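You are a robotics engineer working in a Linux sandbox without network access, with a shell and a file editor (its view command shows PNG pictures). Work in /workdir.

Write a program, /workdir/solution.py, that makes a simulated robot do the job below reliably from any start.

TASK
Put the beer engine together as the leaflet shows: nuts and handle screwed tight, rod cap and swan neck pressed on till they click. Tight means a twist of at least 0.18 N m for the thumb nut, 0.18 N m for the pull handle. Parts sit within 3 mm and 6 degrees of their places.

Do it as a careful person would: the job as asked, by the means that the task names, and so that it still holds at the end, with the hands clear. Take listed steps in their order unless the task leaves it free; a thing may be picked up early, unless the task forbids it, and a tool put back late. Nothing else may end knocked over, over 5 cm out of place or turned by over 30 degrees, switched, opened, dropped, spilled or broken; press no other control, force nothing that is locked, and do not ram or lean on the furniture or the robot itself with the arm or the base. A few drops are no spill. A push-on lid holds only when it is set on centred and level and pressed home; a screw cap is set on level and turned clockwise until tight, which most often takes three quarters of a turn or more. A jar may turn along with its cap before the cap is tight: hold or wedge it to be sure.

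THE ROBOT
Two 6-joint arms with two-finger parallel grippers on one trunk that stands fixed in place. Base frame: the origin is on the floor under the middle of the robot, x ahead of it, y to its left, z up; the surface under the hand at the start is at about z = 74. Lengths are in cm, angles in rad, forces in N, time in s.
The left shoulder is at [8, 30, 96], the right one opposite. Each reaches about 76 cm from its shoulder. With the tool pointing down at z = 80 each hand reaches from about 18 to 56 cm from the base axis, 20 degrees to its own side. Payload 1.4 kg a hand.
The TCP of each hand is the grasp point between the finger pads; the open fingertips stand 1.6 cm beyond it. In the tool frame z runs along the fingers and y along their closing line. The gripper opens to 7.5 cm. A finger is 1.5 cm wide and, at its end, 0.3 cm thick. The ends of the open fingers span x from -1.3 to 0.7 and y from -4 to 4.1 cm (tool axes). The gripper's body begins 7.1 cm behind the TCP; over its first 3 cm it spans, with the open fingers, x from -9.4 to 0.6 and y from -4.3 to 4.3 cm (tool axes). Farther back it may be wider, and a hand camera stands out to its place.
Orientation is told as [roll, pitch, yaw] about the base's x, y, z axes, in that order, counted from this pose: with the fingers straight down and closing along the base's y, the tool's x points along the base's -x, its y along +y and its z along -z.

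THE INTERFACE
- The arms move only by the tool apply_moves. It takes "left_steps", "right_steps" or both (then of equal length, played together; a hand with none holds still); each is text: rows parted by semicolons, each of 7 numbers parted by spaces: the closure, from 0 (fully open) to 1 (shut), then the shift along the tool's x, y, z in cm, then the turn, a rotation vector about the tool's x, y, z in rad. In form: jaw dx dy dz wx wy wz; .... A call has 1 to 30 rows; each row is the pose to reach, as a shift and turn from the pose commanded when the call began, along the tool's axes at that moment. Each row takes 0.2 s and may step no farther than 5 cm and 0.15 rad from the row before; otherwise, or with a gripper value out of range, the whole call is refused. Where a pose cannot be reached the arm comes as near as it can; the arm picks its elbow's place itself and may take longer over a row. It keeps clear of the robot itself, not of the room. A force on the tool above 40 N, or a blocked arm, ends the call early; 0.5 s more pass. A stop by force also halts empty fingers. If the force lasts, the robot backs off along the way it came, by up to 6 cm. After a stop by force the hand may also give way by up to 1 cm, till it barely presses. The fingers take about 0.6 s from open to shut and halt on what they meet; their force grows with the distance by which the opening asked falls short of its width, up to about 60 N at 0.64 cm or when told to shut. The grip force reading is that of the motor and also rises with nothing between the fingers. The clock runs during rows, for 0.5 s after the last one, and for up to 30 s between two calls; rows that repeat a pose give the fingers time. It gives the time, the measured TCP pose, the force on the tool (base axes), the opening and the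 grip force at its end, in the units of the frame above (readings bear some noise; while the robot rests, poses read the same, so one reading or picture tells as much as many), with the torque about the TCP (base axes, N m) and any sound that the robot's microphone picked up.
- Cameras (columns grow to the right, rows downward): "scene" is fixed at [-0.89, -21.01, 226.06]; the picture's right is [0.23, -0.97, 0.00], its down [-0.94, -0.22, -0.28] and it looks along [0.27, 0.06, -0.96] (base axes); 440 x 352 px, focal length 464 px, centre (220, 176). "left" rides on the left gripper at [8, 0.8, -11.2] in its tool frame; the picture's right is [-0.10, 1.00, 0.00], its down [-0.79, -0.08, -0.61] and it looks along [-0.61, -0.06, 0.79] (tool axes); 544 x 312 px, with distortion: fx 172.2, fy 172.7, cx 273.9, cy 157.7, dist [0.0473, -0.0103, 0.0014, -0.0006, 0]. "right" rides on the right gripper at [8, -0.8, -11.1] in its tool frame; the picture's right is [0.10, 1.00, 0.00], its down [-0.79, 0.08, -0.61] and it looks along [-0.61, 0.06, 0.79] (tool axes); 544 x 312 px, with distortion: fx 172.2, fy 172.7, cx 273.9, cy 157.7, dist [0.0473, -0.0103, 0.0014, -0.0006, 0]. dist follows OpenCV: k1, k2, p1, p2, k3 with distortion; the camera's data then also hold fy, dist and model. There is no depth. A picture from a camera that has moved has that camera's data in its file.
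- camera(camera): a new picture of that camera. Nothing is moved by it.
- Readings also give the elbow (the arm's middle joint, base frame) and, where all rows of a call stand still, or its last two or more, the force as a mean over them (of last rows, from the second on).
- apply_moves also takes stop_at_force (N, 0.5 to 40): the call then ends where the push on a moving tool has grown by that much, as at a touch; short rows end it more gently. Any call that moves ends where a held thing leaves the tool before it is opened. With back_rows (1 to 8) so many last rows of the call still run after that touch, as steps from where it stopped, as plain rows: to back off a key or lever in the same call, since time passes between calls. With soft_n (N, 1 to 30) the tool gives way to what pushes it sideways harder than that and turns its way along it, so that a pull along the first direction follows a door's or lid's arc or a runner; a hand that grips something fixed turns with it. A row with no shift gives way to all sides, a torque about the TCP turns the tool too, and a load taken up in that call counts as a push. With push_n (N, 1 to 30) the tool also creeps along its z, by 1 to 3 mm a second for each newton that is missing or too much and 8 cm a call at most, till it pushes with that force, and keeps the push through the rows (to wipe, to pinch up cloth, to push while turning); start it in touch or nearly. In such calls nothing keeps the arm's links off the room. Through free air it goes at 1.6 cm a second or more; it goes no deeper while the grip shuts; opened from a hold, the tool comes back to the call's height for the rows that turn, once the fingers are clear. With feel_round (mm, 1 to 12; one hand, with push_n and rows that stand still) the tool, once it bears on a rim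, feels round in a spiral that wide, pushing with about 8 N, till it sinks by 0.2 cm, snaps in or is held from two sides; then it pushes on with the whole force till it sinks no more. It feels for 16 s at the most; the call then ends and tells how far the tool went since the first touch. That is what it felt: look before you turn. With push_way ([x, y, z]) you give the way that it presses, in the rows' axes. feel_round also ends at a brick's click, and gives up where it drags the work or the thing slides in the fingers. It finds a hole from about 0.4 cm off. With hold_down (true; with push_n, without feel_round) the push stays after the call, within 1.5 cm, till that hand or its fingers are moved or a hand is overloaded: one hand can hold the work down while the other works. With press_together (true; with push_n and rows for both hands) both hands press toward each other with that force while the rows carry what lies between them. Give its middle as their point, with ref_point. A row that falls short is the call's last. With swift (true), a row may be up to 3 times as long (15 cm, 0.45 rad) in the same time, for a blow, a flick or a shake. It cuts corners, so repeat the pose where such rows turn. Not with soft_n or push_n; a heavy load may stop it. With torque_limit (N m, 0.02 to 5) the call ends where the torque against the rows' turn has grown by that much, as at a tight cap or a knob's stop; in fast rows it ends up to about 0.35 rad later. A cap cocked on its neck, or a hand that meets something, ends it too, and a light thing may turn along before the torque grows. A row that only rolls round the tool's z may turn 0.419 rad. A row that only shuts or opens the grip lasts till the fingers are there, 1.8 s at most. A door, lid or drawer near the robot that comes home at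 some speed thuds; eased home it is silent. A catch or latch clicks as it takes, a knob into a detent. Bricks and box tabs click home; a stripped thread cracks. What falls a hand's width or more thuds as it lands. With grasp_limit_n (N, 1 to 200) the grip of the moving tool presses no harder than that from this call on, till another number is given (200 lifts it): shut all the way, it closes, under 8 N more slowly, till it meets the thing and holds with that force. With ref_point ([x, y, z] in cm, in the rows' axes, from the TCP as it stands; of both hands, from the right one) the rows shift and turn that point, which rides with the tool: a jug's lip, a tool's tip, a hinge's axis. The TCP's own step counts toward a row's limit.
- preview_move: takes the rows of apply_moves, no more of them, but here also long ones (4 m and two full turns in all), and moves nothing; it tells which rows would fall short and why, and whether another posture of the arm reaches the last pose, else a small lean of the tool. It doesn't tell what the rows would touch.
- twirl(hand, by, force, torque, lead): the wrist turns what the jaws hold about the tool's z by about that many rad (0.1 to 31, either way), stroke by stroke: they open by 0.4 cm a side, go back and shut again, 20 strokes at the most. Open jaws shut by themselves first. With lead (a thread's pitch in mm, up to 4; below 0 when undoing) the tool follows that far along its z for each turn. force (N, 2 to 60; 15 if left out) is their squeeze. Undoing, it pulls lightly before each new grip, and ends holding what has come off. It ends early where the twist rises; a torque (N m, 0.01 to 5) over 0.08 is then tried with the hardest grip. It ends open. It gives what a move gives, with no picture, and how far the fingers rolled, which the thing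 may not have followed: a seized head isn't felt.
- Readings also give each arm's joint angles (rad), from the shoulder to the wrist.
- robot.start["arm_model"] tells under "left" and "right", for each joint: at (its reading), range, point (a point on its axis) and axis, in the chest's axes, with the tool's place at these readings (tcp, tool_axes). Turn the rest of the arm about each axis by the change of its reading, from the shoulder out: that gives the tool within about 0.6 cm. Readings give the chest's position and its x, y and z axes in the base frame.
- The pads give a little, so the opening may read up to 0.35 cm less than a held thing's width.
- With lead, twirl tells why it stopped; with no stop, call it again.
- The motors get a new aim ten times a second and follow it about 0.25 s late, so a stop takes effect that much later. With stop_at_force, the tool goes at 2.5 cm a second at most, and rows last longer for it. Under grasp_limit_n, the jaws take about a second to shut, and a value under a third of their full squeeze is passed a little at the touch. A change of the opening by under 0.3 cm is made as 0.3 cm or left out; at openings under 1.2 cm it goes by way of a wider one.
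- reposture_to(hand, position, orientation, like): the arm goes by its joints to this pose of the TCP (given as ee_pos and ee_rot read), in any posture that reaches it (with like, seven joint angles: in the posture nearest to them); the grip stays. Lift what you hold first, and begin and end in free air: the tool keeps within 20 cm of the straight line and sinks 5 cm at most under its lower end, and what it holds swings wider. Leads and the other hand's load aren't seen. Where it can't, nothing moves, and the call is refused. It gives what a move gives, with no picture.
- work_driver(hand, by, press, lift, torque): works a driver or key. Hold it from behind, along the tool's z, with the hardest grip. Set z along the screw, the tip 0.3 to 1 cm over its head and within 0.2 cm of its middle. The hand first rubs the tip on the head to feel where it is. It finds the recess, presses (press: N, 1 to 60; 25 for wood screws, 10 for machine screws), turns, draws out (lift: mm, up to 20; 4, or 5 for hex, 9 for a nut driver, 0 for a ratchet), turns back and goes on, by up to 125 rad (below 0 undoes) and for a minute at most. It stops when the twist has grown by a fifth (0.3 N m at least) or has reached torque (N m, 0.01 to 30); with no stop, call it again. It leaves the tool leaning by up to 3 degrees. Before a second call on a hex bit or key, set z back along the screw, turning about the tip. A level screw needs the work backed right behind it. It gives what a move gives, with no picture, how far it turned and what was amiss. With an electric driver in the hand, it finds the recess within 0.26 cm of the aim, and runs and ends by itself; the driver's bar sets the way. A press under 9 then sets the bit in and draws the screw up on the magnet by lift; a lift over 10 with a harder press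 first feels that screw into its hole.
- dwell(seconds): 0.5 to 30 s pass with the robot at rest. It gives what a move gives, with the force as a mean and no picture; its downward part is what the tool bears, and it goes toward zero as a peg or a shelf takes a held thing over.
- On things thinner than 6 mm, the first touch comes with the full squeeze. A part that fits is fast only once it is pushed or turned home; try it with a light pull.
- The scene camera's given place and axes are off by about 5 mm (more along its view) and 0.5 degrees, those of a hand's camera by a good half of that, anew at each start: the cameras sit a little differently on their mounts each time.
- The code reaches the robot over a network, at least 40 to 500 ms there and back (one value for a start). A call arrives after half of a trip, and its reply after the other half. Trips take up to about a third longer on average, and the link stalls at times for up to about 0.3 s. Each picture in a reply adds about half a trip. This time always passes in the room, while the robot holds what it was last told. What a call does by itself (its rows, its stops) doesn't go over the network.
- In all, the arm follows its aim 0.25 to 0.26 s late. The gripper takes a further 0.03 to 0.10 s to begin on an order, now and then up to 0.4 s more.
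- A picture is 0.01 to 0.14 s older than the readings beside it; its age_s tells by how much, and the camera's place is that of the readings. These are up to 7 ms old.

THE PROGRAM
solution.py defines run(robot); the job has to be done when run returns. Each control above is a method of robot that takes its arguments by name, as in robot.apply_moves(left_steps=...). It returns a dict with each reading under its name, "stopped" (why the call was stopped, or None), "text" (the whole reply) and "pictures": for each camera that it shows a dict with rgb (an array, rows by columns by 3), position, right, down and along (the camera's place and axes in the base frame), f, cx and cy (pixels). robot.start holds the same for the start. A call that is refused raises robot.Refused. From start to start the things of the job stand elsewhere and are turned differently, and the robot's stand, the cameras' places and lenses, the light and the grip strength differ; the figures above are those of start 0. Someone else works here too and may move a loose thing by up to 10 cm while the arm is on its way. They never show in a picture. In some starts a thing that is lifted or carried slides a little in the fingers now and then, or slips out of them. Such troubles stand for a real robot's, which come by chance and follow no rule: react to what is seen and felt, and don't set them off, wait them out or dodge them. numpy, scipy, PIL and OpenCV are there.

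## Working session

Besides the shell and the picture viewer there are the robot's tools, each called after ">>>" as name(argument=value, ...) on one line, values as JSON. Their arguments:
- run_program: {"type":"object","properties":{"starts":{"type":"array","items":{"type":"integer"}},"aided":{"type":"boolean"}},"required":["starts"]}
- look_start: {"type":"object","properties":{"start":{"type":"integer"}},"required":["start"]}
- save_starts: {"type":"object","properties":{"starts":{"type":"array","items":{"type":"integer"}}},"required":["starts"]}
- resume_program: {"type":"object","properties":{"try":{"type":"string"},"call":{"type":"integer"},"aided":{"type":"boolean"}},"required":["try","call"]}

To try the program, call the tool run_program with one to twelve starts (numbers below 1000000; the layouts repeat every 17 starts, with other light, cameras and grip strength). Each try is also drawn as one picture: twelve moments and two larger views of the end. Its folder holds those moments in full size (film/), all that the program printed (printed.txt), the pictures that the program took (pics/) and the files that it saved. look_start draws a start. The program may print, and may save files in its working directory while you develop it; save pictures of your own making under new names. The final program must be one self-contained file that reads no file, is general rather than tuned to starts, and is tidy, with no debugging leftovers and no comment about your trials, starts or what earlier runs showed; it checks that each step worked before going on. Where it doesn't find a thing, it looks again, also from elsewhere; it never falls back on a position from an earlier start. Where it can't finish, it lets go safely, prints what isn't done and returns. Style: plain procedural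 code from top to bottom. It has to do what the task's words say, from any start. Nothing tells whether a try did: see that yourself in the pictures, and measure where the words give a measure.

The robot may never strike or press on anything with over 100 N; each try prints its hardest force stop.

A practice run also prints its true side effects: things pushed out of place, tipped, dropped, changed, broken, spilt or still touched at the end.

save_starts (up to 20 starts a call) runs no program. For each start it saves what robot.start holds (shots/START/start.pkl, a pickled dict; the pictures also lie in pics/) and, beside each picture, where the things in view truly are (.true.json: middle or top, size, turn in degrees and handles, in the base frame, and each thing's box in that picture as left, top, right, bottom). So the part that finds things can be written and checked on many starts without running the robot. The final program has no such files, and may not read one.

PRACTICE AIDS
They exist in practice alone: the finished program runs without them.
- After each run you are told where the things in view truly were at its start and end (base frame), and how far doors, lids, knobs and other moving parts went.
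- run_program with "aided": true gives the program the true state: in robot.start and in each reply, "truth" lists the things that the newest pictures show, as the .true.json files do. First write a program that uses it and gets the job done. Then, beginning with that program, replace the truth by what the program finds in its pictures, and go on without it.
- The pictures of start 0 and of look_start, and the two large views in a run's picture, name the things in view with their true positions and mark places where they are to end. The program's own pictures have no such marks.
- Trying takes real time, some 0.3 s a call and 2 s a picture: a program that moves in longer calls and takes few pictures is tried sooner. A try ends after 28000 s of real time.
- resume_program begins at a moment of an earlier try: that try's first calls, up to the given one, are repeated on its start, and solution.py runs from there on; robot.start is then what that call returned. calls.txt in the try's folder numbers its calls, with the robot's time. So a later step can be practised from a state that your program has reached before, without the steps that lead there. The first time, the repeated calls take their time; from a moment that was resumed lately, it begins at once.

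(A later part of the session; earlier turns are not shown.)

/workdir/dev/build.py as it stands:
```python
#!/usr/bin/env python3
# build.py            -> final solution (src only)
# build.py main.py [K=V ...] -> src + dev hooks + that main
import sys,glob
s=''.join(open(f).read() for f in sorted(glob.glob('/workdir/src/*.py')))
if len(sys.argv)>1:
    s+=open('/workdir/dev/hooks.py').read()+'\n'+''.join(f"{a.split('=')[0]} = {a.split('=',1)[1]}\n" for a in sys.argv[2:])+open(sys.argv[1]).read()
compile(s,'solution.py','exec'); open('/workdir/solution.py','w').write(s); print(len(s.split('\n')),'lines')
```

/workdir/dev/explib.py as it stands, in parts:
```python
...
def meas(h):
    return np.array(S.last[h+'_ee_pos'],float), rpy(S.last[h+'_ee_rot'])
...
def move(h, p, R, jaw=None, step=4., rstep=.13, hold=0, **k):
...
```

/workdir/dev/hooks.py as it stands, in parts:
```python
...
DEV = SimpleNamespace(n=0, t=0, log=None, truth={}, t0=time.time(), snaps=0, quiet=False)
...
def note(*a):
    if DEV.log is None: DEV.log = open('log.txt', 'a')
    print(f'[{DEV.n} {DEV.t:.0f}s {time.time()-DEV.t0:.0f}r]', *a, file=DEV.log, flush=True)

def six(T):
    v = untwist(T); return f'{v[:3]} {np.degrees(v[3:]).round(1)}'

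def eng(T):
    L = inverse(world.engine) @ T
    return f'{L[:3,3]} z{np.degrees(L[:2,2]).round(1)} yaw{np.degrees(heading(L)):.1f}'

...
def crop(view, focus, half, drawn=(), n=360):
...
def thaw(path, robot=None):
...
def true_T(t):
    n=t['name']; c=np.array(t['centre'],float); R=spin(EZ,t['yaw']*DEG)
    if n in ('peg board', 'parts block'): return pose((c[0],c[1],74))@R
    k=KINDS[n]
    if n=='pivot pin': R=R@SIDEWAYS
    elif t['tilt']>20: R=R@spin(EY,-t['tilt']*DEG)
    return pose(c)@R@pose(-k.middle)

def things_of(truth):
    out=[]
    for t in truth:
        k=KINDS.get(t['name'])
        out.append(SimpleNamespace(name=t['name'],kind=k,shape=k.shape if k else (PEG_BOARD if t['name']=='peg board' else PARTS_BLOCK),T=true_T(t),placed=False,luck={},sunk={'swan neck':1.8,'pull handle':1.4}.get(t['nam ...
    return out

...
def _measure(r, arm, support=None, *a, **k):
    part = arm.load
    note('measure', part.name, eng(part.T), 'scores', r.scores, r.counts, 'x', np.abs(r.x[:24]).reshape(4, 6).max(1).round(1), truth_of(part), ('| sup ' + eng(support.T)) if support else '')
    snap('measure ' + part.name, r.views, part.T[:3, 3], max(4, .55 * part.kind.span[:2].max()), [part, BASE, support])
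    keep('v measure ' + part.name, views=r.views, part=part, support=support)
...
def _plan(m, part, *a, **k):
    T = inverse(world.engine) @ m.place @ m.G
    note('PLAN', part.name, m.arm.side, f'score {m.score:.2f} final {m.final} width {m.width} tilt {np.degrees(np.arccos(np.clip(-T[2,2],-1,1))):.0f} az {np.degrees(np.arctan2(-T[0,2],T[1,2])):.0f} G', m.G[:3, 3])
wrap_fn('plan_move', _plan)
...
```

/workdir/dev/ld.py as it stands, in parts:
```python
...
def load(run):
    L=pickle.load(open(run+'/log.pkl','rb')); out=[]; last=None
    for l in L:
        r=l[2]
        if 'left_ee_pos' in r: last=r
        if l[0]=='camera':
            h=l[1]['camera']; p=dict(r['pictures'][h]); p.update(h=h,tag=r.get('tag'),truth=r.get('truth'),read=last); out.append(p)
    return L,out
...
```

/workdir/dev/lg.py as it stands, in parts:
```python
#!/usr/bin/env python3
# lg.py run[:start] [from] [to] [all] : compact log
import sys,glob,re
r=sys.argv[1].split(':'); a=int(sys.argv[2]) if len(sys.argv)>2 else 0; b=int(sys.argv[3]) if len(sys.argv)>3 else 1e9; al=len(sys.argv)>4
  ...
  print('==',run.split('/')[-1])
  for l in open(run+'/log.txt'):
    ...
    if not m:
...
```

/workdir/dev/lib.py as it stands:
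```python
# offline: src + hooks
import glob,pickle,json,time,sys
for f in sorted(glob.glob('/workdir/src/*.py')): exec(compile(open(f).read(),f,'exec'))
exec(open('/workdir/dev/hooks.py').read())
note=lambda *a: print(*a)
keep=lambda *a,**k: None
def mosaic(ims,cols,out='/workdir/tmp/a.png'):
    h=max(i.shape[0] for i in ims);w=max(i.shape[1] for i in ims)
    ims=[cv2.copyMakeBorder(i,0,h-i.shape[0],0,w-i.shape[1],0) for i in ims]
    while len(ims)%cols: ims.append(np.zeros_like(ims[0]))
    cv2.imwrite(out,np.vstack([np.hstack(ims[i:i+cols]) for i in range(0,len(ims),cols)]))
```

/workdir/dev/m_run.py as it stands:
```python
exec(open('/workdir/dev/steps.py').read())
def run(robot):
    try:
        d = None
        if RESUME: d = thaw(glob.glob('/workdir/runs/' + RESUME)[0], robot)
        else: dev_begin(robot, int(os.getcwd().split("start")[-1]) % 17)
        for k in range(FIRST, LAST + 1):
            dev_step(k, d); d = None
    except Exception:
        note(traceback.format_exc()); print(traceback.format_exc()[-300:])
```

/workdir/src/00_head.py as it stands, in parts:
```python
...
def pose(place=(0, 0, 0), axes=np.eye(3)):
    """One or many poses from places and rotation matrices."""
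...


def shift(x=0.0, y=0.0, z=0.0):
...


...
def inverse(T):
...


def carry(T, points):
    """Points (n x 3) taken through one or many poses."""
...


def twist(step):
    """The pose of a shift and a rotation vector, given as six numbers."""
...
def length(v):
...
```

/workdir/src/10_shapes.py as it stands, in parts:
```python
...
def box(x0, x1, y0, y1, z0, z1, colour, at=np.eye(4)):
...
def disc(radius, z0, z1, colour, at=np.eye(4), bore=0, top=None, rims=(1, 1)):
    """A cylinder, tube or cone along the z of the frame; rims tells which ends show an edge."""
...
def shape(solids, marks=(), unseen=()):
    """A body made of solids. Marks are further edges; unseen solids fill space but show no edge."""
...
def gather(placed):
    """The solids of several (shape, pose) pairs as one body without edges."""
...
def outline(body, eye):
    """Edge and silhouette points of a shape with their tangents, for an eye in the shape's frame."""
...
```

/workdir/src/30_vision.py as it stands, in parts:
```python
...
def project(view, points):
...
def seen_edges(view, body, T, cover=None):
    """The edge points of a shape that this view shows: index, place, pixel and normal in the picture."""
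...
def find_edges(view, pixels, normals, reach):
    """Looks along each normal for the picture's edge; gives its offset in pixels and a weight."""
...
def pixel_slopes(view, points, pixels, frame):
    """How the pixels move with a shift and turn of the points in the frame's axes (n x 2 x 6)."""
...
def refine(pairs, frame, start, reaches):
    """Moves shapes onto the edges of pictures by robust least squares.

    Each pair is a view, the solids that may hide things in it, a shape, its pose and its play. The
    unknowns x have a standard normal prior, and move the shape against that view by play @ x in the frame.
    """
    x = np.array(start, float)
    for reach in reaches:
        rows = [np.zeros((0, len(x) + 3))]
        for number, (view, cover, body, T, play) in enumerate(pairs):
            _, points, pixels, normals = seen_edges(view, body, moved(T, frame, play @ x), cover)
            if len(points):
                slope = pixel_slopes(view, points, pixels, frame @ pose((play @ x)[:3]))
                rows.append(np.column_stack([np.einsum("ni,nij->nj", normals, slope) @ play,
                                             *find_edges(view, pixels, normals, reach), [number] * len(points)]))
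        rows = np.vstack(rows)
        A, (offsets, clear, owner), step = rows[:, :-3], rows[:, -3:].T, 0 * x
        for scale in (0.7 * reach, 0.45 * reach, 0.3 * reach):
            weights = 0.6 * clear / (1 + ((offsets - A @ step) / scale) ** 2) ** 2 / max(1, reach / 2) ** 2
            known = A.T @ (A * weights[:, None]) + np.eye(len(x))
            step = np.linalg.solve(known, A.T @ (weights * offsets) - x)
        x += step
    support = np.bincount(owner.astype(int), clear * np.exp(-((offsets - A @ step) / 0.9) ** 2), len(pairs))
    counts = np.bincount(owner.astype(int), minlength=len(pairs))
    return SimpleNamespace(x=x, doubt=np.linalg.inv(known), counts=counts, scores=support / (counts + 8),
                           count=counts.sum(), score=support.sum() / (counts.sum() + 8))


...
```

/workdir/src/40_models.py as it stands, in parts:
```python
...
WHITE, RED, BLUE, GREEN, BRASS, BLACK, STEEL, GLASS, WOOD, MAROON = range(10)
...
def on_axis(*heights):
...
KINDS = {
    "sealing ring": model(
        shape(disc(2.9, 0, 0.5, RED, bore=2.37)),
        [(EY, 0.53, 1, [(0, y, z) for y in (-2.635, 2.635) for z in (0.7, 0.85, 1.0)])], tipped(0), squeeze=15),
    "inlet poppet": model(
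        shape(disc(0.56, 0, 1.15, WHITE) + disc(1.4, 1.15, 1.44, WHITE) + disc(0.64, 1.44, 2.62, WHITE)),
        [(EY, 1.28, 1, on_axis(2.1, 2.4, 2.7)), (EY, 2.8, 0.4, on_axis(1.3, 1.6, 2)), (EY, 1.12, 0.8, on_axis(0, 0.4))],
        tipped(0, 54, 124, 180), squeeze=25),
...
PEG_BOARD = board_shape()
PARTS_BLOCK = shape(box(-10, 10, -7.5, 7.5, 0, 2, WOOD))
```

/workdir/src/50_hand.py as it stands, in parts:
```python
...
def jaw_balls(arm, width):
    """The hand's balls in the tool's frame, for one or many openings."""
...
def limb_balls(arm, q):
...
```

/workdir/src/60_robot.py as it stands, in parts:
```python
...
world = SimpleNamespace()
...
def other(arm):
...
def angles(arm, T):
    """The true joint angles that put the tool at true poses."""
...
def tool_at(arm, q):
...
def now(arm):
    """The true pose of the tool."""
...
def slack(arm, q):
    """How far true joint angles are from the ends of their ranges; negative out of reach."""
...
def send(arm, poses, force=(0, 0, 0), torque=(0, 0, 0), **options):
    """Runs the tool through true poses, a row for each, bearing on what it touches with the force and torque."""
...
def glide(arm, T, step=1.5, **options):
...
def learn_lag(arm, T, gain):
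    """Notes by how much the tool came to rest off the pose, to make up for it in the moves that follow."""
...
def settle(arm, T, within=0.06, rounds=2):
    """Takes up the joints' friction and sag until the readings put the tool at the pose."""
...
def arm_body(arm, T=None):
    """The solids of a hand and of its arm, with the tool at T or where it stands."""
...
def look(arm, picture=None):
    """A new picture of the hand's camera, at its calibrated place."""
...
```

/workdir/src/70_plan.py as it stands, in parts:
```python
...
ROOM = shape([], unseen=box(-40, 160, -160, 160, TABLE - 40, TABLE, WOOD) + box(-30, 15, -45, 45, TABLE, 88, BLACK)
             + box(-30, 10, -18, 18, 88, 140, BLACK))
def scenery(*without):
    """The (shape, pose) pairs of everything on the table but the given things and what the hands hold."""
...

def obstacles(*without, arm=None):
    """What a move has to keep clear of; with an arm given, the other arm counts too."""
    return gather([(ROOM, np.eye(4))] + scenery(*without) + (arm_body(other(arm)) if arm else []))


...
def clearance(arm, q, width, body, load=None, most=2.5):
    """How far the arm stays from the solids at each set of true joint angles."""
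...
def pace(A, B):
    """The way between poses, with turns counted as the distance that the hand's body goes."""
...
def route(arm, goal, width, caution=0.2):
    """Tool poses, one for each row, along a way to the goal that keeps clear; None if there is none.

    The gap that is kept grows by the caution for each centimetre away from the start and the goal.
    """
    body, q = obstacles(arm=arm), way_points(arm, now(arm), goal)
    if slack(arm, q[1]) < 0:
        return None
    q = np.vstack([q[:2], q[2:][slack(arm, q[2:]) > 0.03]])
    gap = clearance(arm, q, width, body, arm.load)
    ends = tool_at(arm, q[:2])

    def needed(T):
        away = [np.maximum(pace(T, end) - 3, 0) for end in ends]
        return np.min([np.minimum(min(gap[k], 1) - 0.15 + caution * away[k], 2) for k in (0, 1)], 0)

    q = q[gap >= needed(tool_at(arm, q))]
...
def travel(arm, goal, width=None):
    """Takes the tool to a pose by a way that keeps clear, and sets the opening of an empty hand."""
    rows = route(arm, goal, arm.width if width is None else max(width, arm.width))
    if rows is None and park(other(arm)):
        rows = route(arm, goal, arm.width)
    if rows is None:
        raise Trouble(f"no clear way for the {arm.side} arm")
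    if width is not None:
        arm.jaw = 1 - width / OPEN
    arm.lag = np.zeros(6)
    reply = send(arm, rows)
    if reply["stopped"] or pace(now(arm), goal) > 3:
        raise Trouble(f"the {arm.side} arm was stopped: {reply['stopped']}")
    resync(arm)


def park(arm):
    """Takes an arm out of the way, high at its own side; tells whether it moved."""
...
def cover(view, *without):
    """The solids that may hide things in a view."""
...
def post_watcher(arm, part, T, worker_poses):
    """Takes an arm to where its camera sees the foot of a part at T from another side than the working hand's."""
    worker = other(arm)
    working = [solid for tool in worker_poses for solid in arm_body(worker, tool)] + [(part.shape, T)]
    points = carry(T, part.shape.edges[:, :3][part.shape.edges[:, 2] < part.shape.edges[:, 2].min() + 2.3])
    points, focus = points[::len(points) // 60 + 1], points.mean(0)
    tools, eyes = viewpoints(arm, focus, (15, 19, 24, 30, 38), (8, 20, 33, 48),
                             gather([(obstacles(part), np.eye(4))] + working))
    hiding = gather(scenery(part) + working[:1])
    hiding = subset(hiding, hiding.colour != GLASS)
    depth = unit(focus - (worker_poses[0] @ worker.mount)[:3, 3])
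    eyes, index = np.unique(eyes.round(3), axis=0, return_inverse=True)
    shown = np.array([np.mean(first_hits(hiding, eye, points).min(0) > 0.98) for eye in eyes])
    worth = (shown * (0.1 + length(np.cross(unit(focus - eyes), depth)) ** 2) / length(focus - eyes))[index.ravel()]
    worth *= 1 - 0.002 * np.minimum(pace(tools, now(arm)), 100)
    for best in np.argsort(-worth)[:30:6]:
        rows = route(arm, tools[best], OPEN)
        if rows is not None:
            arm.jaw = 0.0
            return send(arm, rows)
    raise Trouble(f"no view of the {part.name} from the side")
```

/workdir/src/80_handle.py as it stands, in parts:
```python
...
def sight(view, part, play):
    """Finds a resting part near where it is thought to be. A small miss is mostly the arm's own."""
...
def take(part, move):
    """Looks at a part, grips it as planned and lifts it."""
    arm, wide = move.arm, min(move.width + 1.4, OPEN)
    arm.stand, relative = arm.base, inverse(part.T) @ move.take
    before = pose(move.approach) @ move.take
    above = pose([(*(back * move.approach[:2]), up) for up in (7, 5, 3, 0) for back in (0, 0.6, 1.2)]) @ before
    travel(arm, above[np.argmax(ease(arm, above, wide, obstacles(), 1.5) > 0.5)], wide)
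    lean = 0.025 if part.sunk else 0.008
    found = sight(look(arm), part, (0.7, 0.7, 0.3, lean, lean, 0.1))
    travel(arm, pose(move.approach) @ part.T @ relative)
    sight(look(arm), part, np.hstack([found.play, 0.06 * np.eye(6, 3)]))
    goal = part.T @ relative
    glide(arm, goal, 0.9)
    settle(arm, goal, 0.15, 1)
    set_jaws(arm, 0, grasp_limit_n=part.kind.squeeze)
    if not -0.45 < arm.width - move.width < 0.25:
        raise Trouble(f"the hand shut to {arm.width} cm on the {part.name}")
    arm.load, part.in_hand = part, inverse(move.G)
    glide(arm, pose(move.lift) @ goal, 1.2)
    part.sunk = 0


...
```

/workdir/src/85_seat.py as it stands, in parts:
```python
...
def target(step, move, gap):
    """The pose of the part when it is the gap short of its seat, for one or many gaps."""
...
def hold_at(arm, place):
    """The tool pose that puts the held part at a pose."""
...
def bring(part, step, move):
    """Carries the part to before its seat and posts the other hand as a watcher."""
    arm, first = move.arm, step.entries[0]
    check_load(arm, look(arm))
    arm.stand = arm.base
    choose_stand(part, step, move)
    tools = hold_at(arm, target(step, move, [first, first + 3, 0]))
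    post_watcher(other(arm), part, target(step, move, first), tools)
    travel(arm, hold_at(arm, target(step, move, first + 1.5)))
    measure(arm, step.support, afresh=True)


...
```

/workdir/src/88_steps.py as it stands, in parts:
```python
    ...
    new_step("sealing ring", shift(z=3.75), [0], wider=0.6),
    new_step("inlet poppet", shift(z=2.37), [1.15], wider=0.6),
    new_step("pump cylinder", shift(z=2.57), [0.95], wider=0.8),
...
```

View /workdir/tmp/a.png

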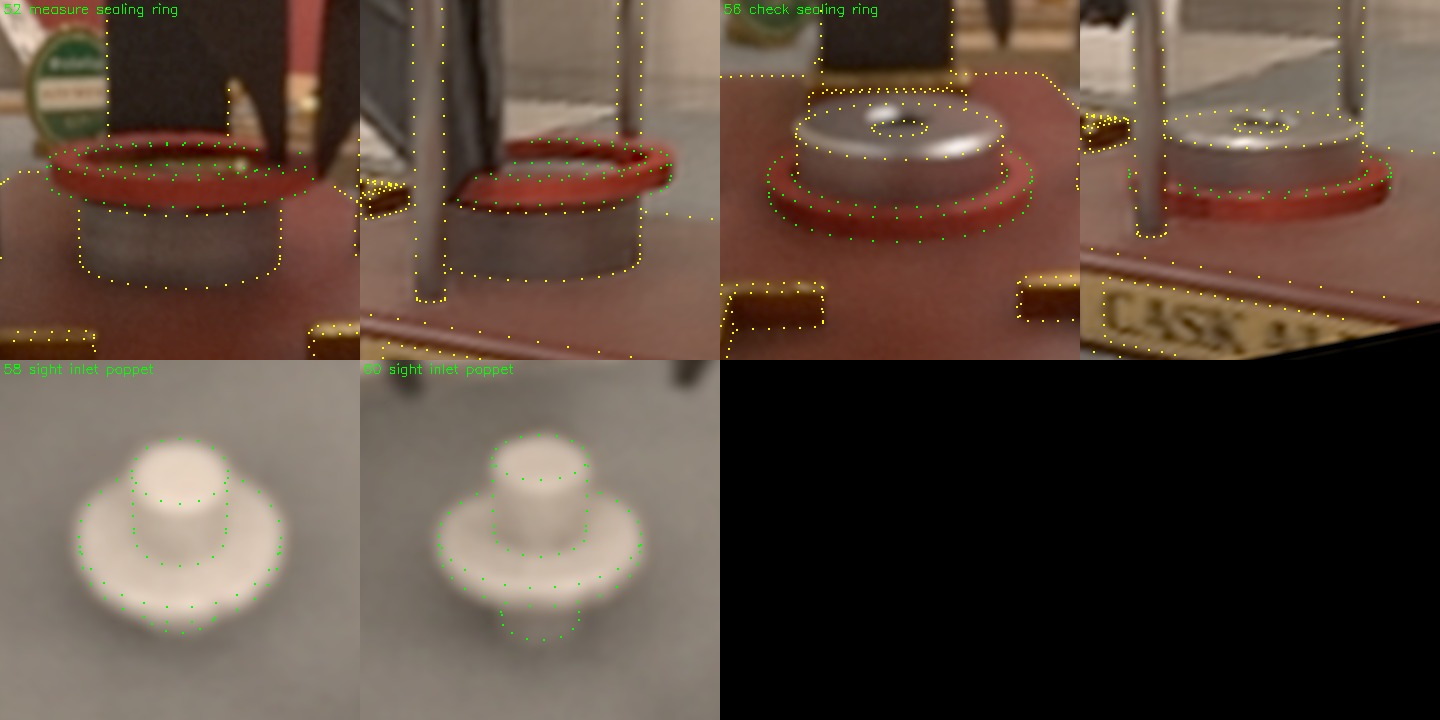

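```bash
cd /workdir; python3 dev/lg.py 18:4 56 70 all; cat > tmp/t1.py <<'E'
exec(open('/workdir/dev/lib.py').read())
for st,n in ((7,44),(4,43)):
    d=thaw(sorted(glob.glob(f'/workdir/runs/018_start{st}/ck/*load*'))[0])
    M=np.loadtxt(f'/workdir/runs/018_start{st}/moves.txt'); m=M[M[:,0]==n][0]
    L,R=world.arms; q=m[16:22]+R.offsets
    ql=angles(L,now(L))
    def balls(a,q,w):
        c,r=limb_balls(a,q); return np.vstack([carry(tool_at(a,q),jaw_balls(a,w)),c]),np.r_[a.balls[:,3],r]
    cr,rr=balls(R,q,7.5); cl,rl=balls(L,ql,L.width)
    D=length(cr[:,None]-cl)-rr[:,None]-rl; i,j=np.unravel_index(D.argmin(),D.shape)
    print(st,'gap',D.min(),i,j,len(cr),rr[i],rl[j],cr[i],cl[j],'tcp',tool_at(R,q)[:3,3],now(L)[:3,3])
E
OMP_NUM_THREADS=1 python3 tmp/t1.py; python3 - <<'E'
import json,glob,collections,pickle
c=collections.defaultdict(list)
for f in glob.glob('/workdir/shots/*/pics/*.true.json')+glob.glob('/workdir/runs/*/pics/*.true.json'):
    d=json.load(open(f)); d=d['things'] if isinstance(d,dict) else d
    for t in d: c[t['name']].append(t)
print({k:len(v) for k,v in c.items()})
for k,v in c.items(): print(k,v[0].get('size'),v[0].get('foot_top_z'), end='; ')
E
```

```text
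== 018_start4
56 CHECK sealing ring [-.02 -.01 2.09] z[-.2 .1] yaw0.0 sc [.54 .48] e-t [.25 -.2 -.06] tt 0 z [76.2, 76.7]
56 PLAN inlet poppet left score .73 final True width 1.28 tilt 35 az -75 G [-.74 . 3.28]
57  . l 19 at [-20.61 6.11 12.91] F [1 0 -2] w 2.72 
58 sight .48 [78] stand [-.27 -.22 -.05] e-t [.12 .09 .] tt 0 z [74.0, 76.7]
59  . l 2 at [-20.78 6.34 6.3] F [-2 0 2] w 2.72 
60 sight .47 [83] stand [-.32 -.21 .02] e-t [.14 .09 .] tt 0 z [74.0, 76.7]
61  . l 5 at [-20.43 8.43 3.49] F [3 0 2] w 2.72 
62  . l 1 at [-20.44 8.47 3.28] F [-5 0 0] w 2.72 
63  . l 1 {'grasp_limit_n': 25} at [-20.51 8.39 3.18] F [2 -2 0] w 2.27 
<run_path>.Trouble: the hand shut to 2.27 cm on the inlet poppet
7 gap 1.2242642056806128 10 193 195 0.2019771389769126 3.3 [ 40.48 -18.18  97.48] [ 44.69 -16.04  97.38] tcp [ 36.84 -16.47  98.59] [ 49.54 -21.96  80.65]
4 gap 2.7153808795980825 144 191 195 1.1477685808383968 3.6 [ 37.7  -10.92  96.81] [44.26 -7.53 97.9 ] tcp [37.11 -4.68 88.65] [ 47.21 -19.42  80.54]
{'inlet poppet': 51, 'sealing ring': 51, 'pump cylinder': 51, 'piston': 51, 'cylinder head': 51, 'gland bush': 51, 'rocker arm': 51, 'pivot pin': 51, 'drip catcher': 51, 'pump clip': 51, 'thumb nut': 102, 'rod cap': 51, 'swan neck': 51, 'pull handle': 51, 'parts block': 24, 'peg board': 24}
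inlet poppet [2.8, 2.8, 2.7] [74.0, 76.7]; sealing ring [5.8, 5.8, 0.5] [76.8, 77.3]; pump cylinder [5.4, 5.4, 7.5] [74.0, 81.5]; piston [4.5, 4.5, 12.0] [74.0, 86.0]; cylinder head [8.6, 11.0, 2.6] [74.0, 76.6]; gland bush [2.4, 2.4, 2.2] [74.0, 76.2]; rocker arm [11.9, 2.4, 5.2] [74.0, 79.1]; pivot pin [1.8, 1.6, 6.2] [76.0, 77.6]; drip catcher [10.0, 5.6, 2.0] [74.0, 76.0]; pump clip [7.0, 4.7, 8.4] [74.0, 82.4]; thumb nut [2.6, 2.6, 1.6] [74.0, 75.6]; rod cap [1.9, 1.9, 1.8] [74.0, 75.8]; swan neck [8.0, 1.8, 16.6] [74.2, 91.1]; pull handle [3.7, 3.7, 19.0] [76.0, 95.0]; parts block [20.0, 15.0, 2.0] [74.0, 76.0]; peg board [22.0, 12.0, 3.4] [74.0, 77.4]; 
```

>>> look_start(start=1)

```text
t: 0.0
left_ee_pos: [28.73, 17.16, 102.96]
left_ee_rot: [0.003, -0.002, -0.001]
left_force: [-0.4, 0.1, -1.5]
left_torque: [0.0, 0.0, 0.02]
left_width: 7.5
left_finger_force: 0.0
left_joint angles: [0.445, 0.124, 0.0, 1.494, 1.524, 1.574, 0.442]
left_elbow: [10.8, 27.71, 122.19]
right_ee_pos: [39.94, -30.01, 88.42]
right_ee_rot: [-0.003, -0.003, 0.004]
right_force: [-0.6, 0.2, -0.7]
right_torque: [-0.03, 0.0, 0.01]
right_width: 7.5
right_finger_force: 0.0
right_joint angles: [0.0, 0.473, 0.0, 1.62, 1.045, 1.574, -0.002]
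right_elbow: [19.99, -30.0, 119.5]
chest position: [0.01, -0.0, 96.01]
chest axes: [[1.0, 0.0, 0.0], [0.0, 1.0, 0.0], [0.0, 0.0, 1.0]]
pictures: runs/019_start1/pics/000_scene.png, runs/019_start1/pics/000_right.png, runs/019_start1/pics/000_left.png
```

```bash
cd /workdir; python3 - <<'E'
import cv2,numpy as np,pickle
ims=[]
for i in range(17):
    s=pickle.load(open(f'shots/{i}/start.pkl','rb')); im=s['pictures']['scene']['rgb'][:,:,::-1].copy()
    im=cv2.resize(im,(440,352)); cv2.putText(im,f"{i} z{s['left_ee_pos'][2]:.0f},{s['right_ee_pos'][2]:.0f}",(4,16),0,.55,(0,255,0),2); ims.append(im)
ims+= [np.zeros_like(ims[0])]*3
cv2.imwrite('tmp/a.png',np.vstack([np.hstack(ims[i:i+4]) for i in range(0,20,4)]))
E
```

```text
(no output)
```

View /workdir/tmp/a.png

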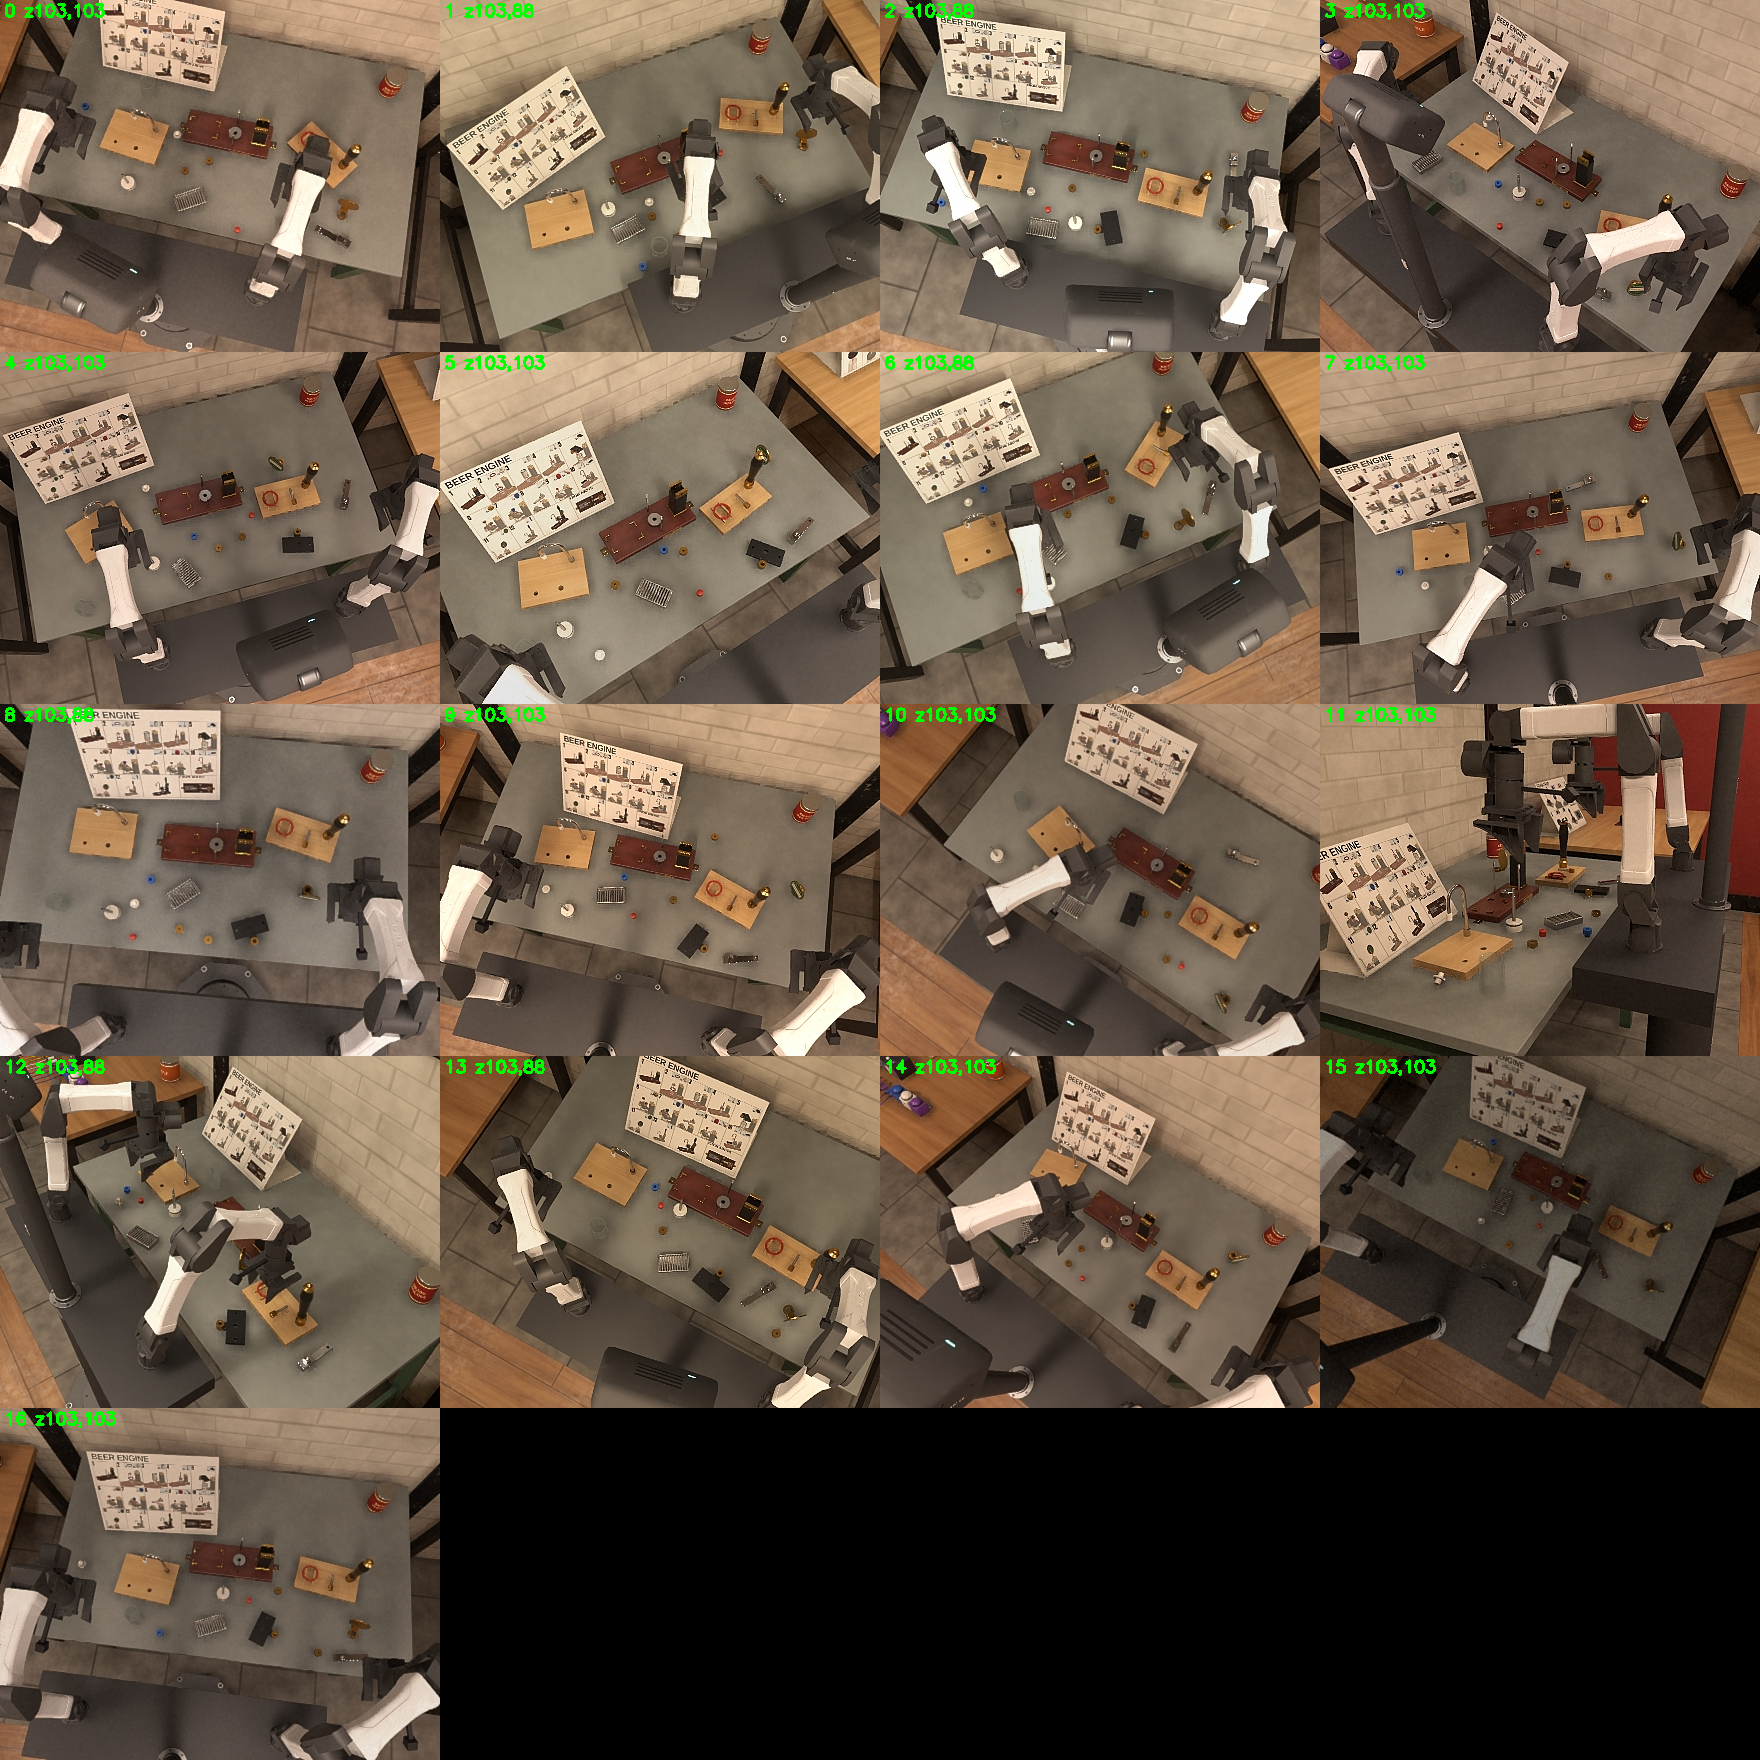

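```bash
cd /workdir; cat > dev/ed.py <<'E'
def sub(path, old, new, count=1):
    path=path if path.startswith('/') else '/workdir/'+path
    s=open(path).read(); assert old in s, (path, old); open(path,'w').write(s.replace(old,new,count))
def put(path, name, new):
    """replace top-level def name by new text"""
    import re
    path=path if path.startswith('/') else '/workdir/'+path
    s=open(path).read(); m=re.search(r'^def '+name+r'\(.*?(?=^\S|\Z)',s[:],re.S|re.M) 
    a=m.start(); m2=re.search(r'^[^\s)]',s[a+4:].split('\n',1)[1],re.M); head=a+4+len(s[a+4:].split('\n',1)[0])+1
    b=head+m2.start() if m2 else len(s)
    open(path,'w').write(s[:a]+(new.strip('\n')+('\n\n\n' if m2 else '\n') if new.strip() else '')+s[b:])
E
python3 - <<'E'
exec(open('/workdir/dev/ed.py').read())
put('src/70_plan.py','obstacles','''
def keep_out(arm, T=None):
    """The room round an arm that the robot does not let the other arm enter."""
    body = gather(arm_body(arm, T))
    body.size += 2.2
    return [(body, np.eye(4))]


def obstacles(*without, arm=None):
    """What a move has to keep clear of; with an arm given, the other arm counts too."""
    return gather([(ROOM, np.eye(4))] + scenery(*without) + (keep_out(other(arm)) if arm else []))
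''')
sub('src/70_plan.py','''    if slack(arm, q[1]) < 0:
        return None
''','''    if slack(arm, q[1]) < 0 or clearance(arm, q[1:2], width, gather(keep_out(other(arm))))[0] < 1:
        return None
''')
sub('src/70_plan.py','''    if rows is None and park(other(arm)):
        rows = route(arm, goal, arm.width)
''','''    if rows is None and park(other(arm)):
        rows = route(arm, goal, arm.width if width is None else max(width, arm.width))
''')
sub('src/70_plan.py','''    working = [solid for tool in worker_poses for solid in arm_body(worker, tool)] + [(part.shape, T)]
''','''    working = [solid for tool in worker_poses for solid in keep_out(worker, tool)] + [(part.shape, T)]
''')
sub('src/70_plan.py','''    hiding = gather(scenery(part) + working[:1])
''','''    hiding = gather(scenery(part) + arm_body(worker, worker_poses[0]))
''')
sub('src/70_plan.py','''            arm.jaw = 0.0
            return send(arm, rows)
''','''            arm.jaw = 0.0
            send(arm, rows)
            if pace(now(arm), tools[best]) < 3:
                return
''')
sub('src/85_seat.py','''    tools = hold_at(arm, target(step, move, [first, first + 3, 0]))
    post_watcher(other(arm), part, target(step, move, first), tools)
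    travel(arm, hold_at(arm, target(step, move, first + 1.5)))
''','''    tools = hold_at(arm, target(step, move, [first, first + 1.5, 0]))
    travel(arm, tools[1])
    post_watcher(other(arm), part, target(step, move, first), [*tools, pose(move.back) @ tools[2]])
''')
sub('src/80_handle.py','''    goal = part.T @ relative
    glide(arm, goal, 0.9)
    settle(arm, goal, 0.15, 1)
''','''    close = pose(0.2 * move.approach) @ part.T @ relative
    glide(arm, close, 0.9)
    learn_lag(arm, close, 0.7)
    sight(look(arm), part, np.hstack([found.play, 0.04 * np.eye(6, 3)]))
    goal = part.T @ relative
    glide(arm, goal, 0.3)
    settle(arm, goal, 0.15, 1)
''')
sub('src/80_handle.py','''    sight(look(arm), part, np.hstack([found.play, 0.06 * np.eye(6, 3)]))
    close''','''    found = sight(look(arm), part, np.hstack([found.play, 0.06 * np.eye(6, 3)]))
    close''')
sub('dev/hooks.py','''    if n in ('peg board', 'parts block'): return pose((c[0],c[1],74))@R''','''    if n not in KINDS: return pose((c[0],c[1],74))@R''')
sub('dev/hooks.py','''shape=k.shape if k else (PEG_BOARD if t['name']=='peg board' else PARTS_BLOCK)''','''shape=k.shape if k else {'peg board':PEG_BOARD,'parts block':PARTS_BLOCK}.get(t['name']) or shape([],unseen=box(-t['size'][0]/2,t['size'][0]/2,-t['size'][1]/2,t['size'][1]/2,0,t['size'][2],GLASS))''')
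sub('dev/hooks.py','''    note('measure', part.name, eng(part.T),''','''    if k.get('afresh') and hasattr(DEV, 'G'): note('INHAND', part.name, six(part.in_hand @ pose(part.kind.middle) @ inverse(DEV.G) @ inverse(part.in_hand @ pose(part.kind.middle) @ inverse(DEV.G)) @ pose((part.in_hand @ pose(part.kind.middle))[:3, 3] - (inverse(DEV.G) @ pose(part.kind.middle))[:3, 3], (part.in_hand @ DEV.G)[:3, :3])))
    note('measure', part.name, eng(part.T),''')
sub('dev/hooks.py','''    T = inverse(world.engine) @ m.place @ m.G
''','''    T = inverse(world.engine) @ m.place @ m.G; DEV.G = m.G
''')
s=open('/workdir/dev/hooks.py').read()
s=s.replace("six(part.in_hand @ pose(part.kind.middle) @ inverse(DEV.G) @ inverse(part.in_hand @ pose(part.kind.middle) @ inverse(DEV.G)) @ pose(","six(pose(")
open('/workdir/dev/hooks.py','w').write(s)
E
cat > dev/dims.py <<'E'
# dims.py name [runs glob] : refit a part's dimensions from saved views
exec(open('/workdir/dev/lib.py').read())
exec(open('/workdir/dev/dim_models.py').read())
name=sys.argv[1]; make,p0,sd=MODELS[name]; p0=np.array(p0,float); sd=np.broadcast_to(sd,p0.shape)
fs=sorted(f for g in sys.argv[2:] for f in glob.glob(f'/workdir/runs/{g}*/ck/*_v_*{name.replace(" ","_")}.pkl'))
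sight_=[f for f in fs if 'measure' not in f]; meas=[f for f in fs if 'measure' in f]
fs=sight_[::len(sight_)//24+1]+meas[::len(meas)//16+1]
data=[]
for f in fs:
    d=thaw(f); part=d['part']
    data.append(dict(T=part.T.copy(),x=np.zeros(6),views=[(v,cover(v,part)) for v in d['views']],f=f))
p=p0.copy(); n=len(p); sp=np.array([.1,.1,.1,.03,.03,.03])
for it,reach in enumerate((2.5,2,1.6,1.4,1.4,1.4)):
    body=make(*p); var=[make(*(p+1e-4*e)) for e in np.eye(n)]
    H=np.diag(1/sd**2); g=(p0-p)/sd**2; back=[]; sc=[]
    for D in data:
        T=D['T']@twist(D['x']); rows=[]
        for v,cov in D['views']:
            idx,pts,pix,nor=seen_edges(v,body,T,cov)
            if len(idx)<5: continue
            eye=carry(inverse(T),[v.T[:3,3]])[0]; base=outline(body,eye)[0]
            J=np.zeros((len(idx),n))
            for k,b in enumerate(var):
                o=outline(b,eye)[0]
                if len(o)==len(base): J[:,k]=np.sum((project(v,carry(T,o[idx]))-pix)*nor,1)/1e-4
            A=np.einsum('ni,nij->nj',nor,pixel_slopes(v,pts,pix,T)); off,cl=find_edges(v,pix,nor,reach)
            w=.6*cl/(1+(off/(.5*reach))**2)**2; sc.append(np.sum(cl*np.exp(-(off/.9)**2))/(len(cl)+8))
            rows.append(np.column_stack([A,J,off,w]))
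        if not rows: back.append(None); continue
        r=np.vstack(rows); A,J,off,w=r[:,:6],r[:,6:-2],r[:,-2],r[:,-1]
        Haa=A.T@(A*w[:,None])+np.diag(1/sp**2); Haj=A.T@(J*w[:,None]); ga=A.T@(w*off)-D['x']/sp**2
        S=np.linalg.solve(Haa,np.column_stack([Haj,ga])); H+=J.T@(J*w[:,None])-Haj.T@S[:,:-1]; g+=J.T@(w*off)-Haj.T@S[:,-1]; back.append(S)
    dp=np.linalg.solve(H,g); p+=dp
    for D,S in zip(data,back):
        if S is not None: D['x']+=S[:,-1]-S[:,:-1]@dp
    if it in (0,5): print('score',np.mean(sc).round(3))
import inspect
print(len(data),' '.join(f'{k}={a:.2f}({b:.2f}±{c:.2f})' for k,a,b,c in zip(inspect.signature(make).parameters,p,p0,np.sqrt(np.diag(np.linalg.inv(H))))))
body=make(*p); ims=[]
for D in data[::len(data)//8+1]:
    T=D['T']@twist(D['x'])
    for v,cov in D['views']: ims.append(crop(v,carry(T,[KINDS[name].middle])[0],max(1.8,.62*KINDS[name].span.max()),[(body,T,cov)],300))
mosaic(ims[:12],4)
E
cat > dev/dim_models.py <<'E'
MODELS={
'inlet poppet':(lambda r0,z0,r1,z1,r2,z2: shape(disc(r0,0,z0,WHITE)+disc(r1,z0,z1,WHITE)+disc(r2,z1,z2,WHITE)),(.56,1.2,1.4,1.52,.64,2.68),(.1,.1,.03,.1,.1,.04)),
'sealing ring':(lambda r,b,h: shape(disc(r,0,h,RED,bore=b)),(2.9,2.37,.5),(.03,.1,.05)),
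}
E
export OMP_NUM_THREADS=1 OPENBLAS_NUM_THREADS=1; python3 dev/dims.py 'sealing ring' 013 018; python3 dev/dims.py 'inlet poppet' 016 017 018
```

```text
score 0.467
score 0.497
16 r=2.90(2.90±0.01) b=2.36(2.37±0.02) h=0.48(0.50±0.01)
score 0.322
score 0.418
19 r0=0.58(0.56±0.01) z0=1.17(1.20±0.02) r1=1.40(1.40±0.01) z1=1.51(1.52±0.02) r2=0.64(0.64±0.02) z2=2.62(2.68±0.02)
```

View /workdir/tmp/a.png

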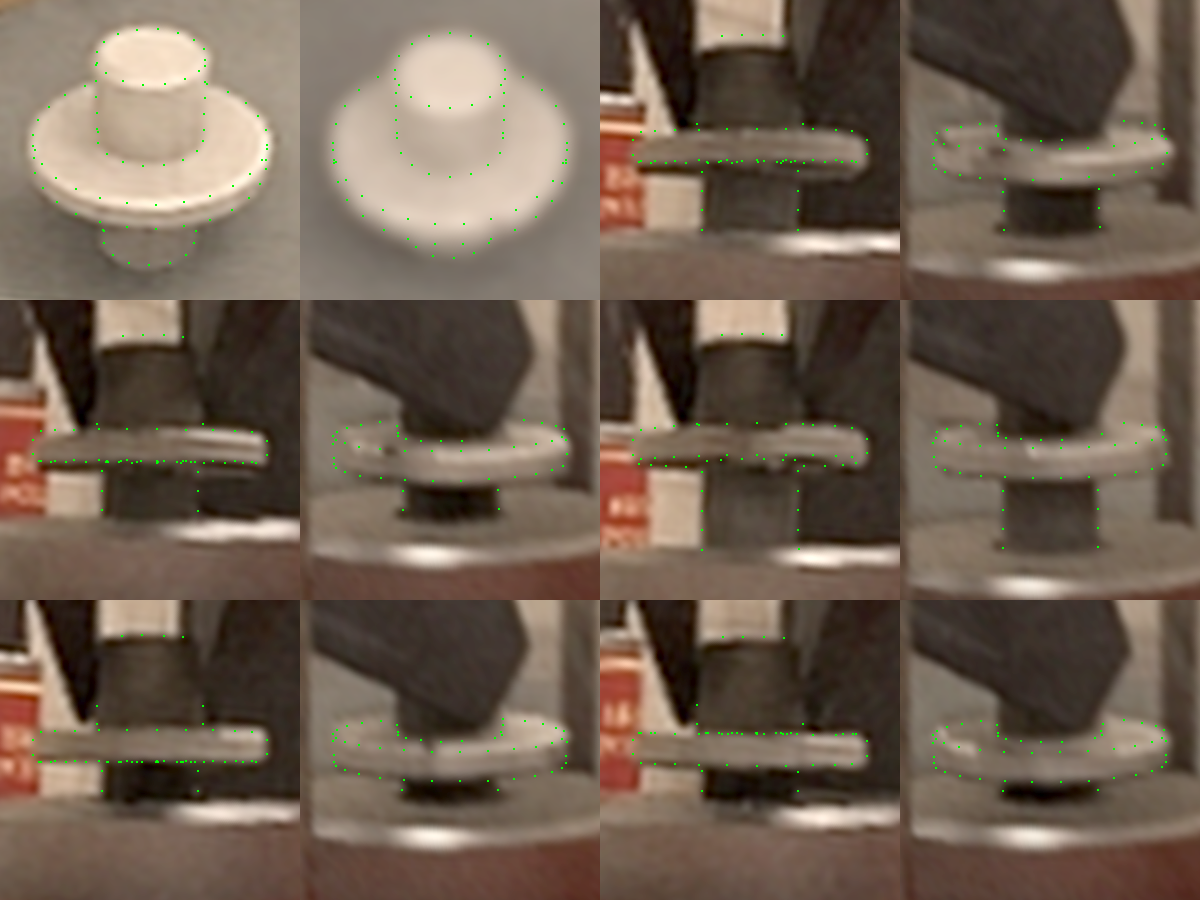

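```bash
cd /workdir; python3 - <<'E'
exec(open('/workdir/dev/ed.py').read())
sub('src/40_models.py','disc(0.56, 0, 1.15, WHITE) + disc(1.4, 1.15, 1.44, WHITE) + disc(0.64, 1.44, 2.62, WHITE)','disc(0.57, 0, 1.17, WHITE) + disc(1.4, 1.17, 1.52, WHITE) + disc(0.64, 1.52, 2.65, WHITE)')
sub('src/40_models.py','on_axis(2.1, 2.4, 2.7)','on_axis(2.3, 2.55, 2.8)')
sub('src/88_steps.py','shift(z=2.37), [1.15], wider','shift(z=2.35), [1.17], wider')
E
python3 dev/build.py dev/m_run.py RESUME=None FIRST=0 LAST=4
```

```text
1698 lines
```

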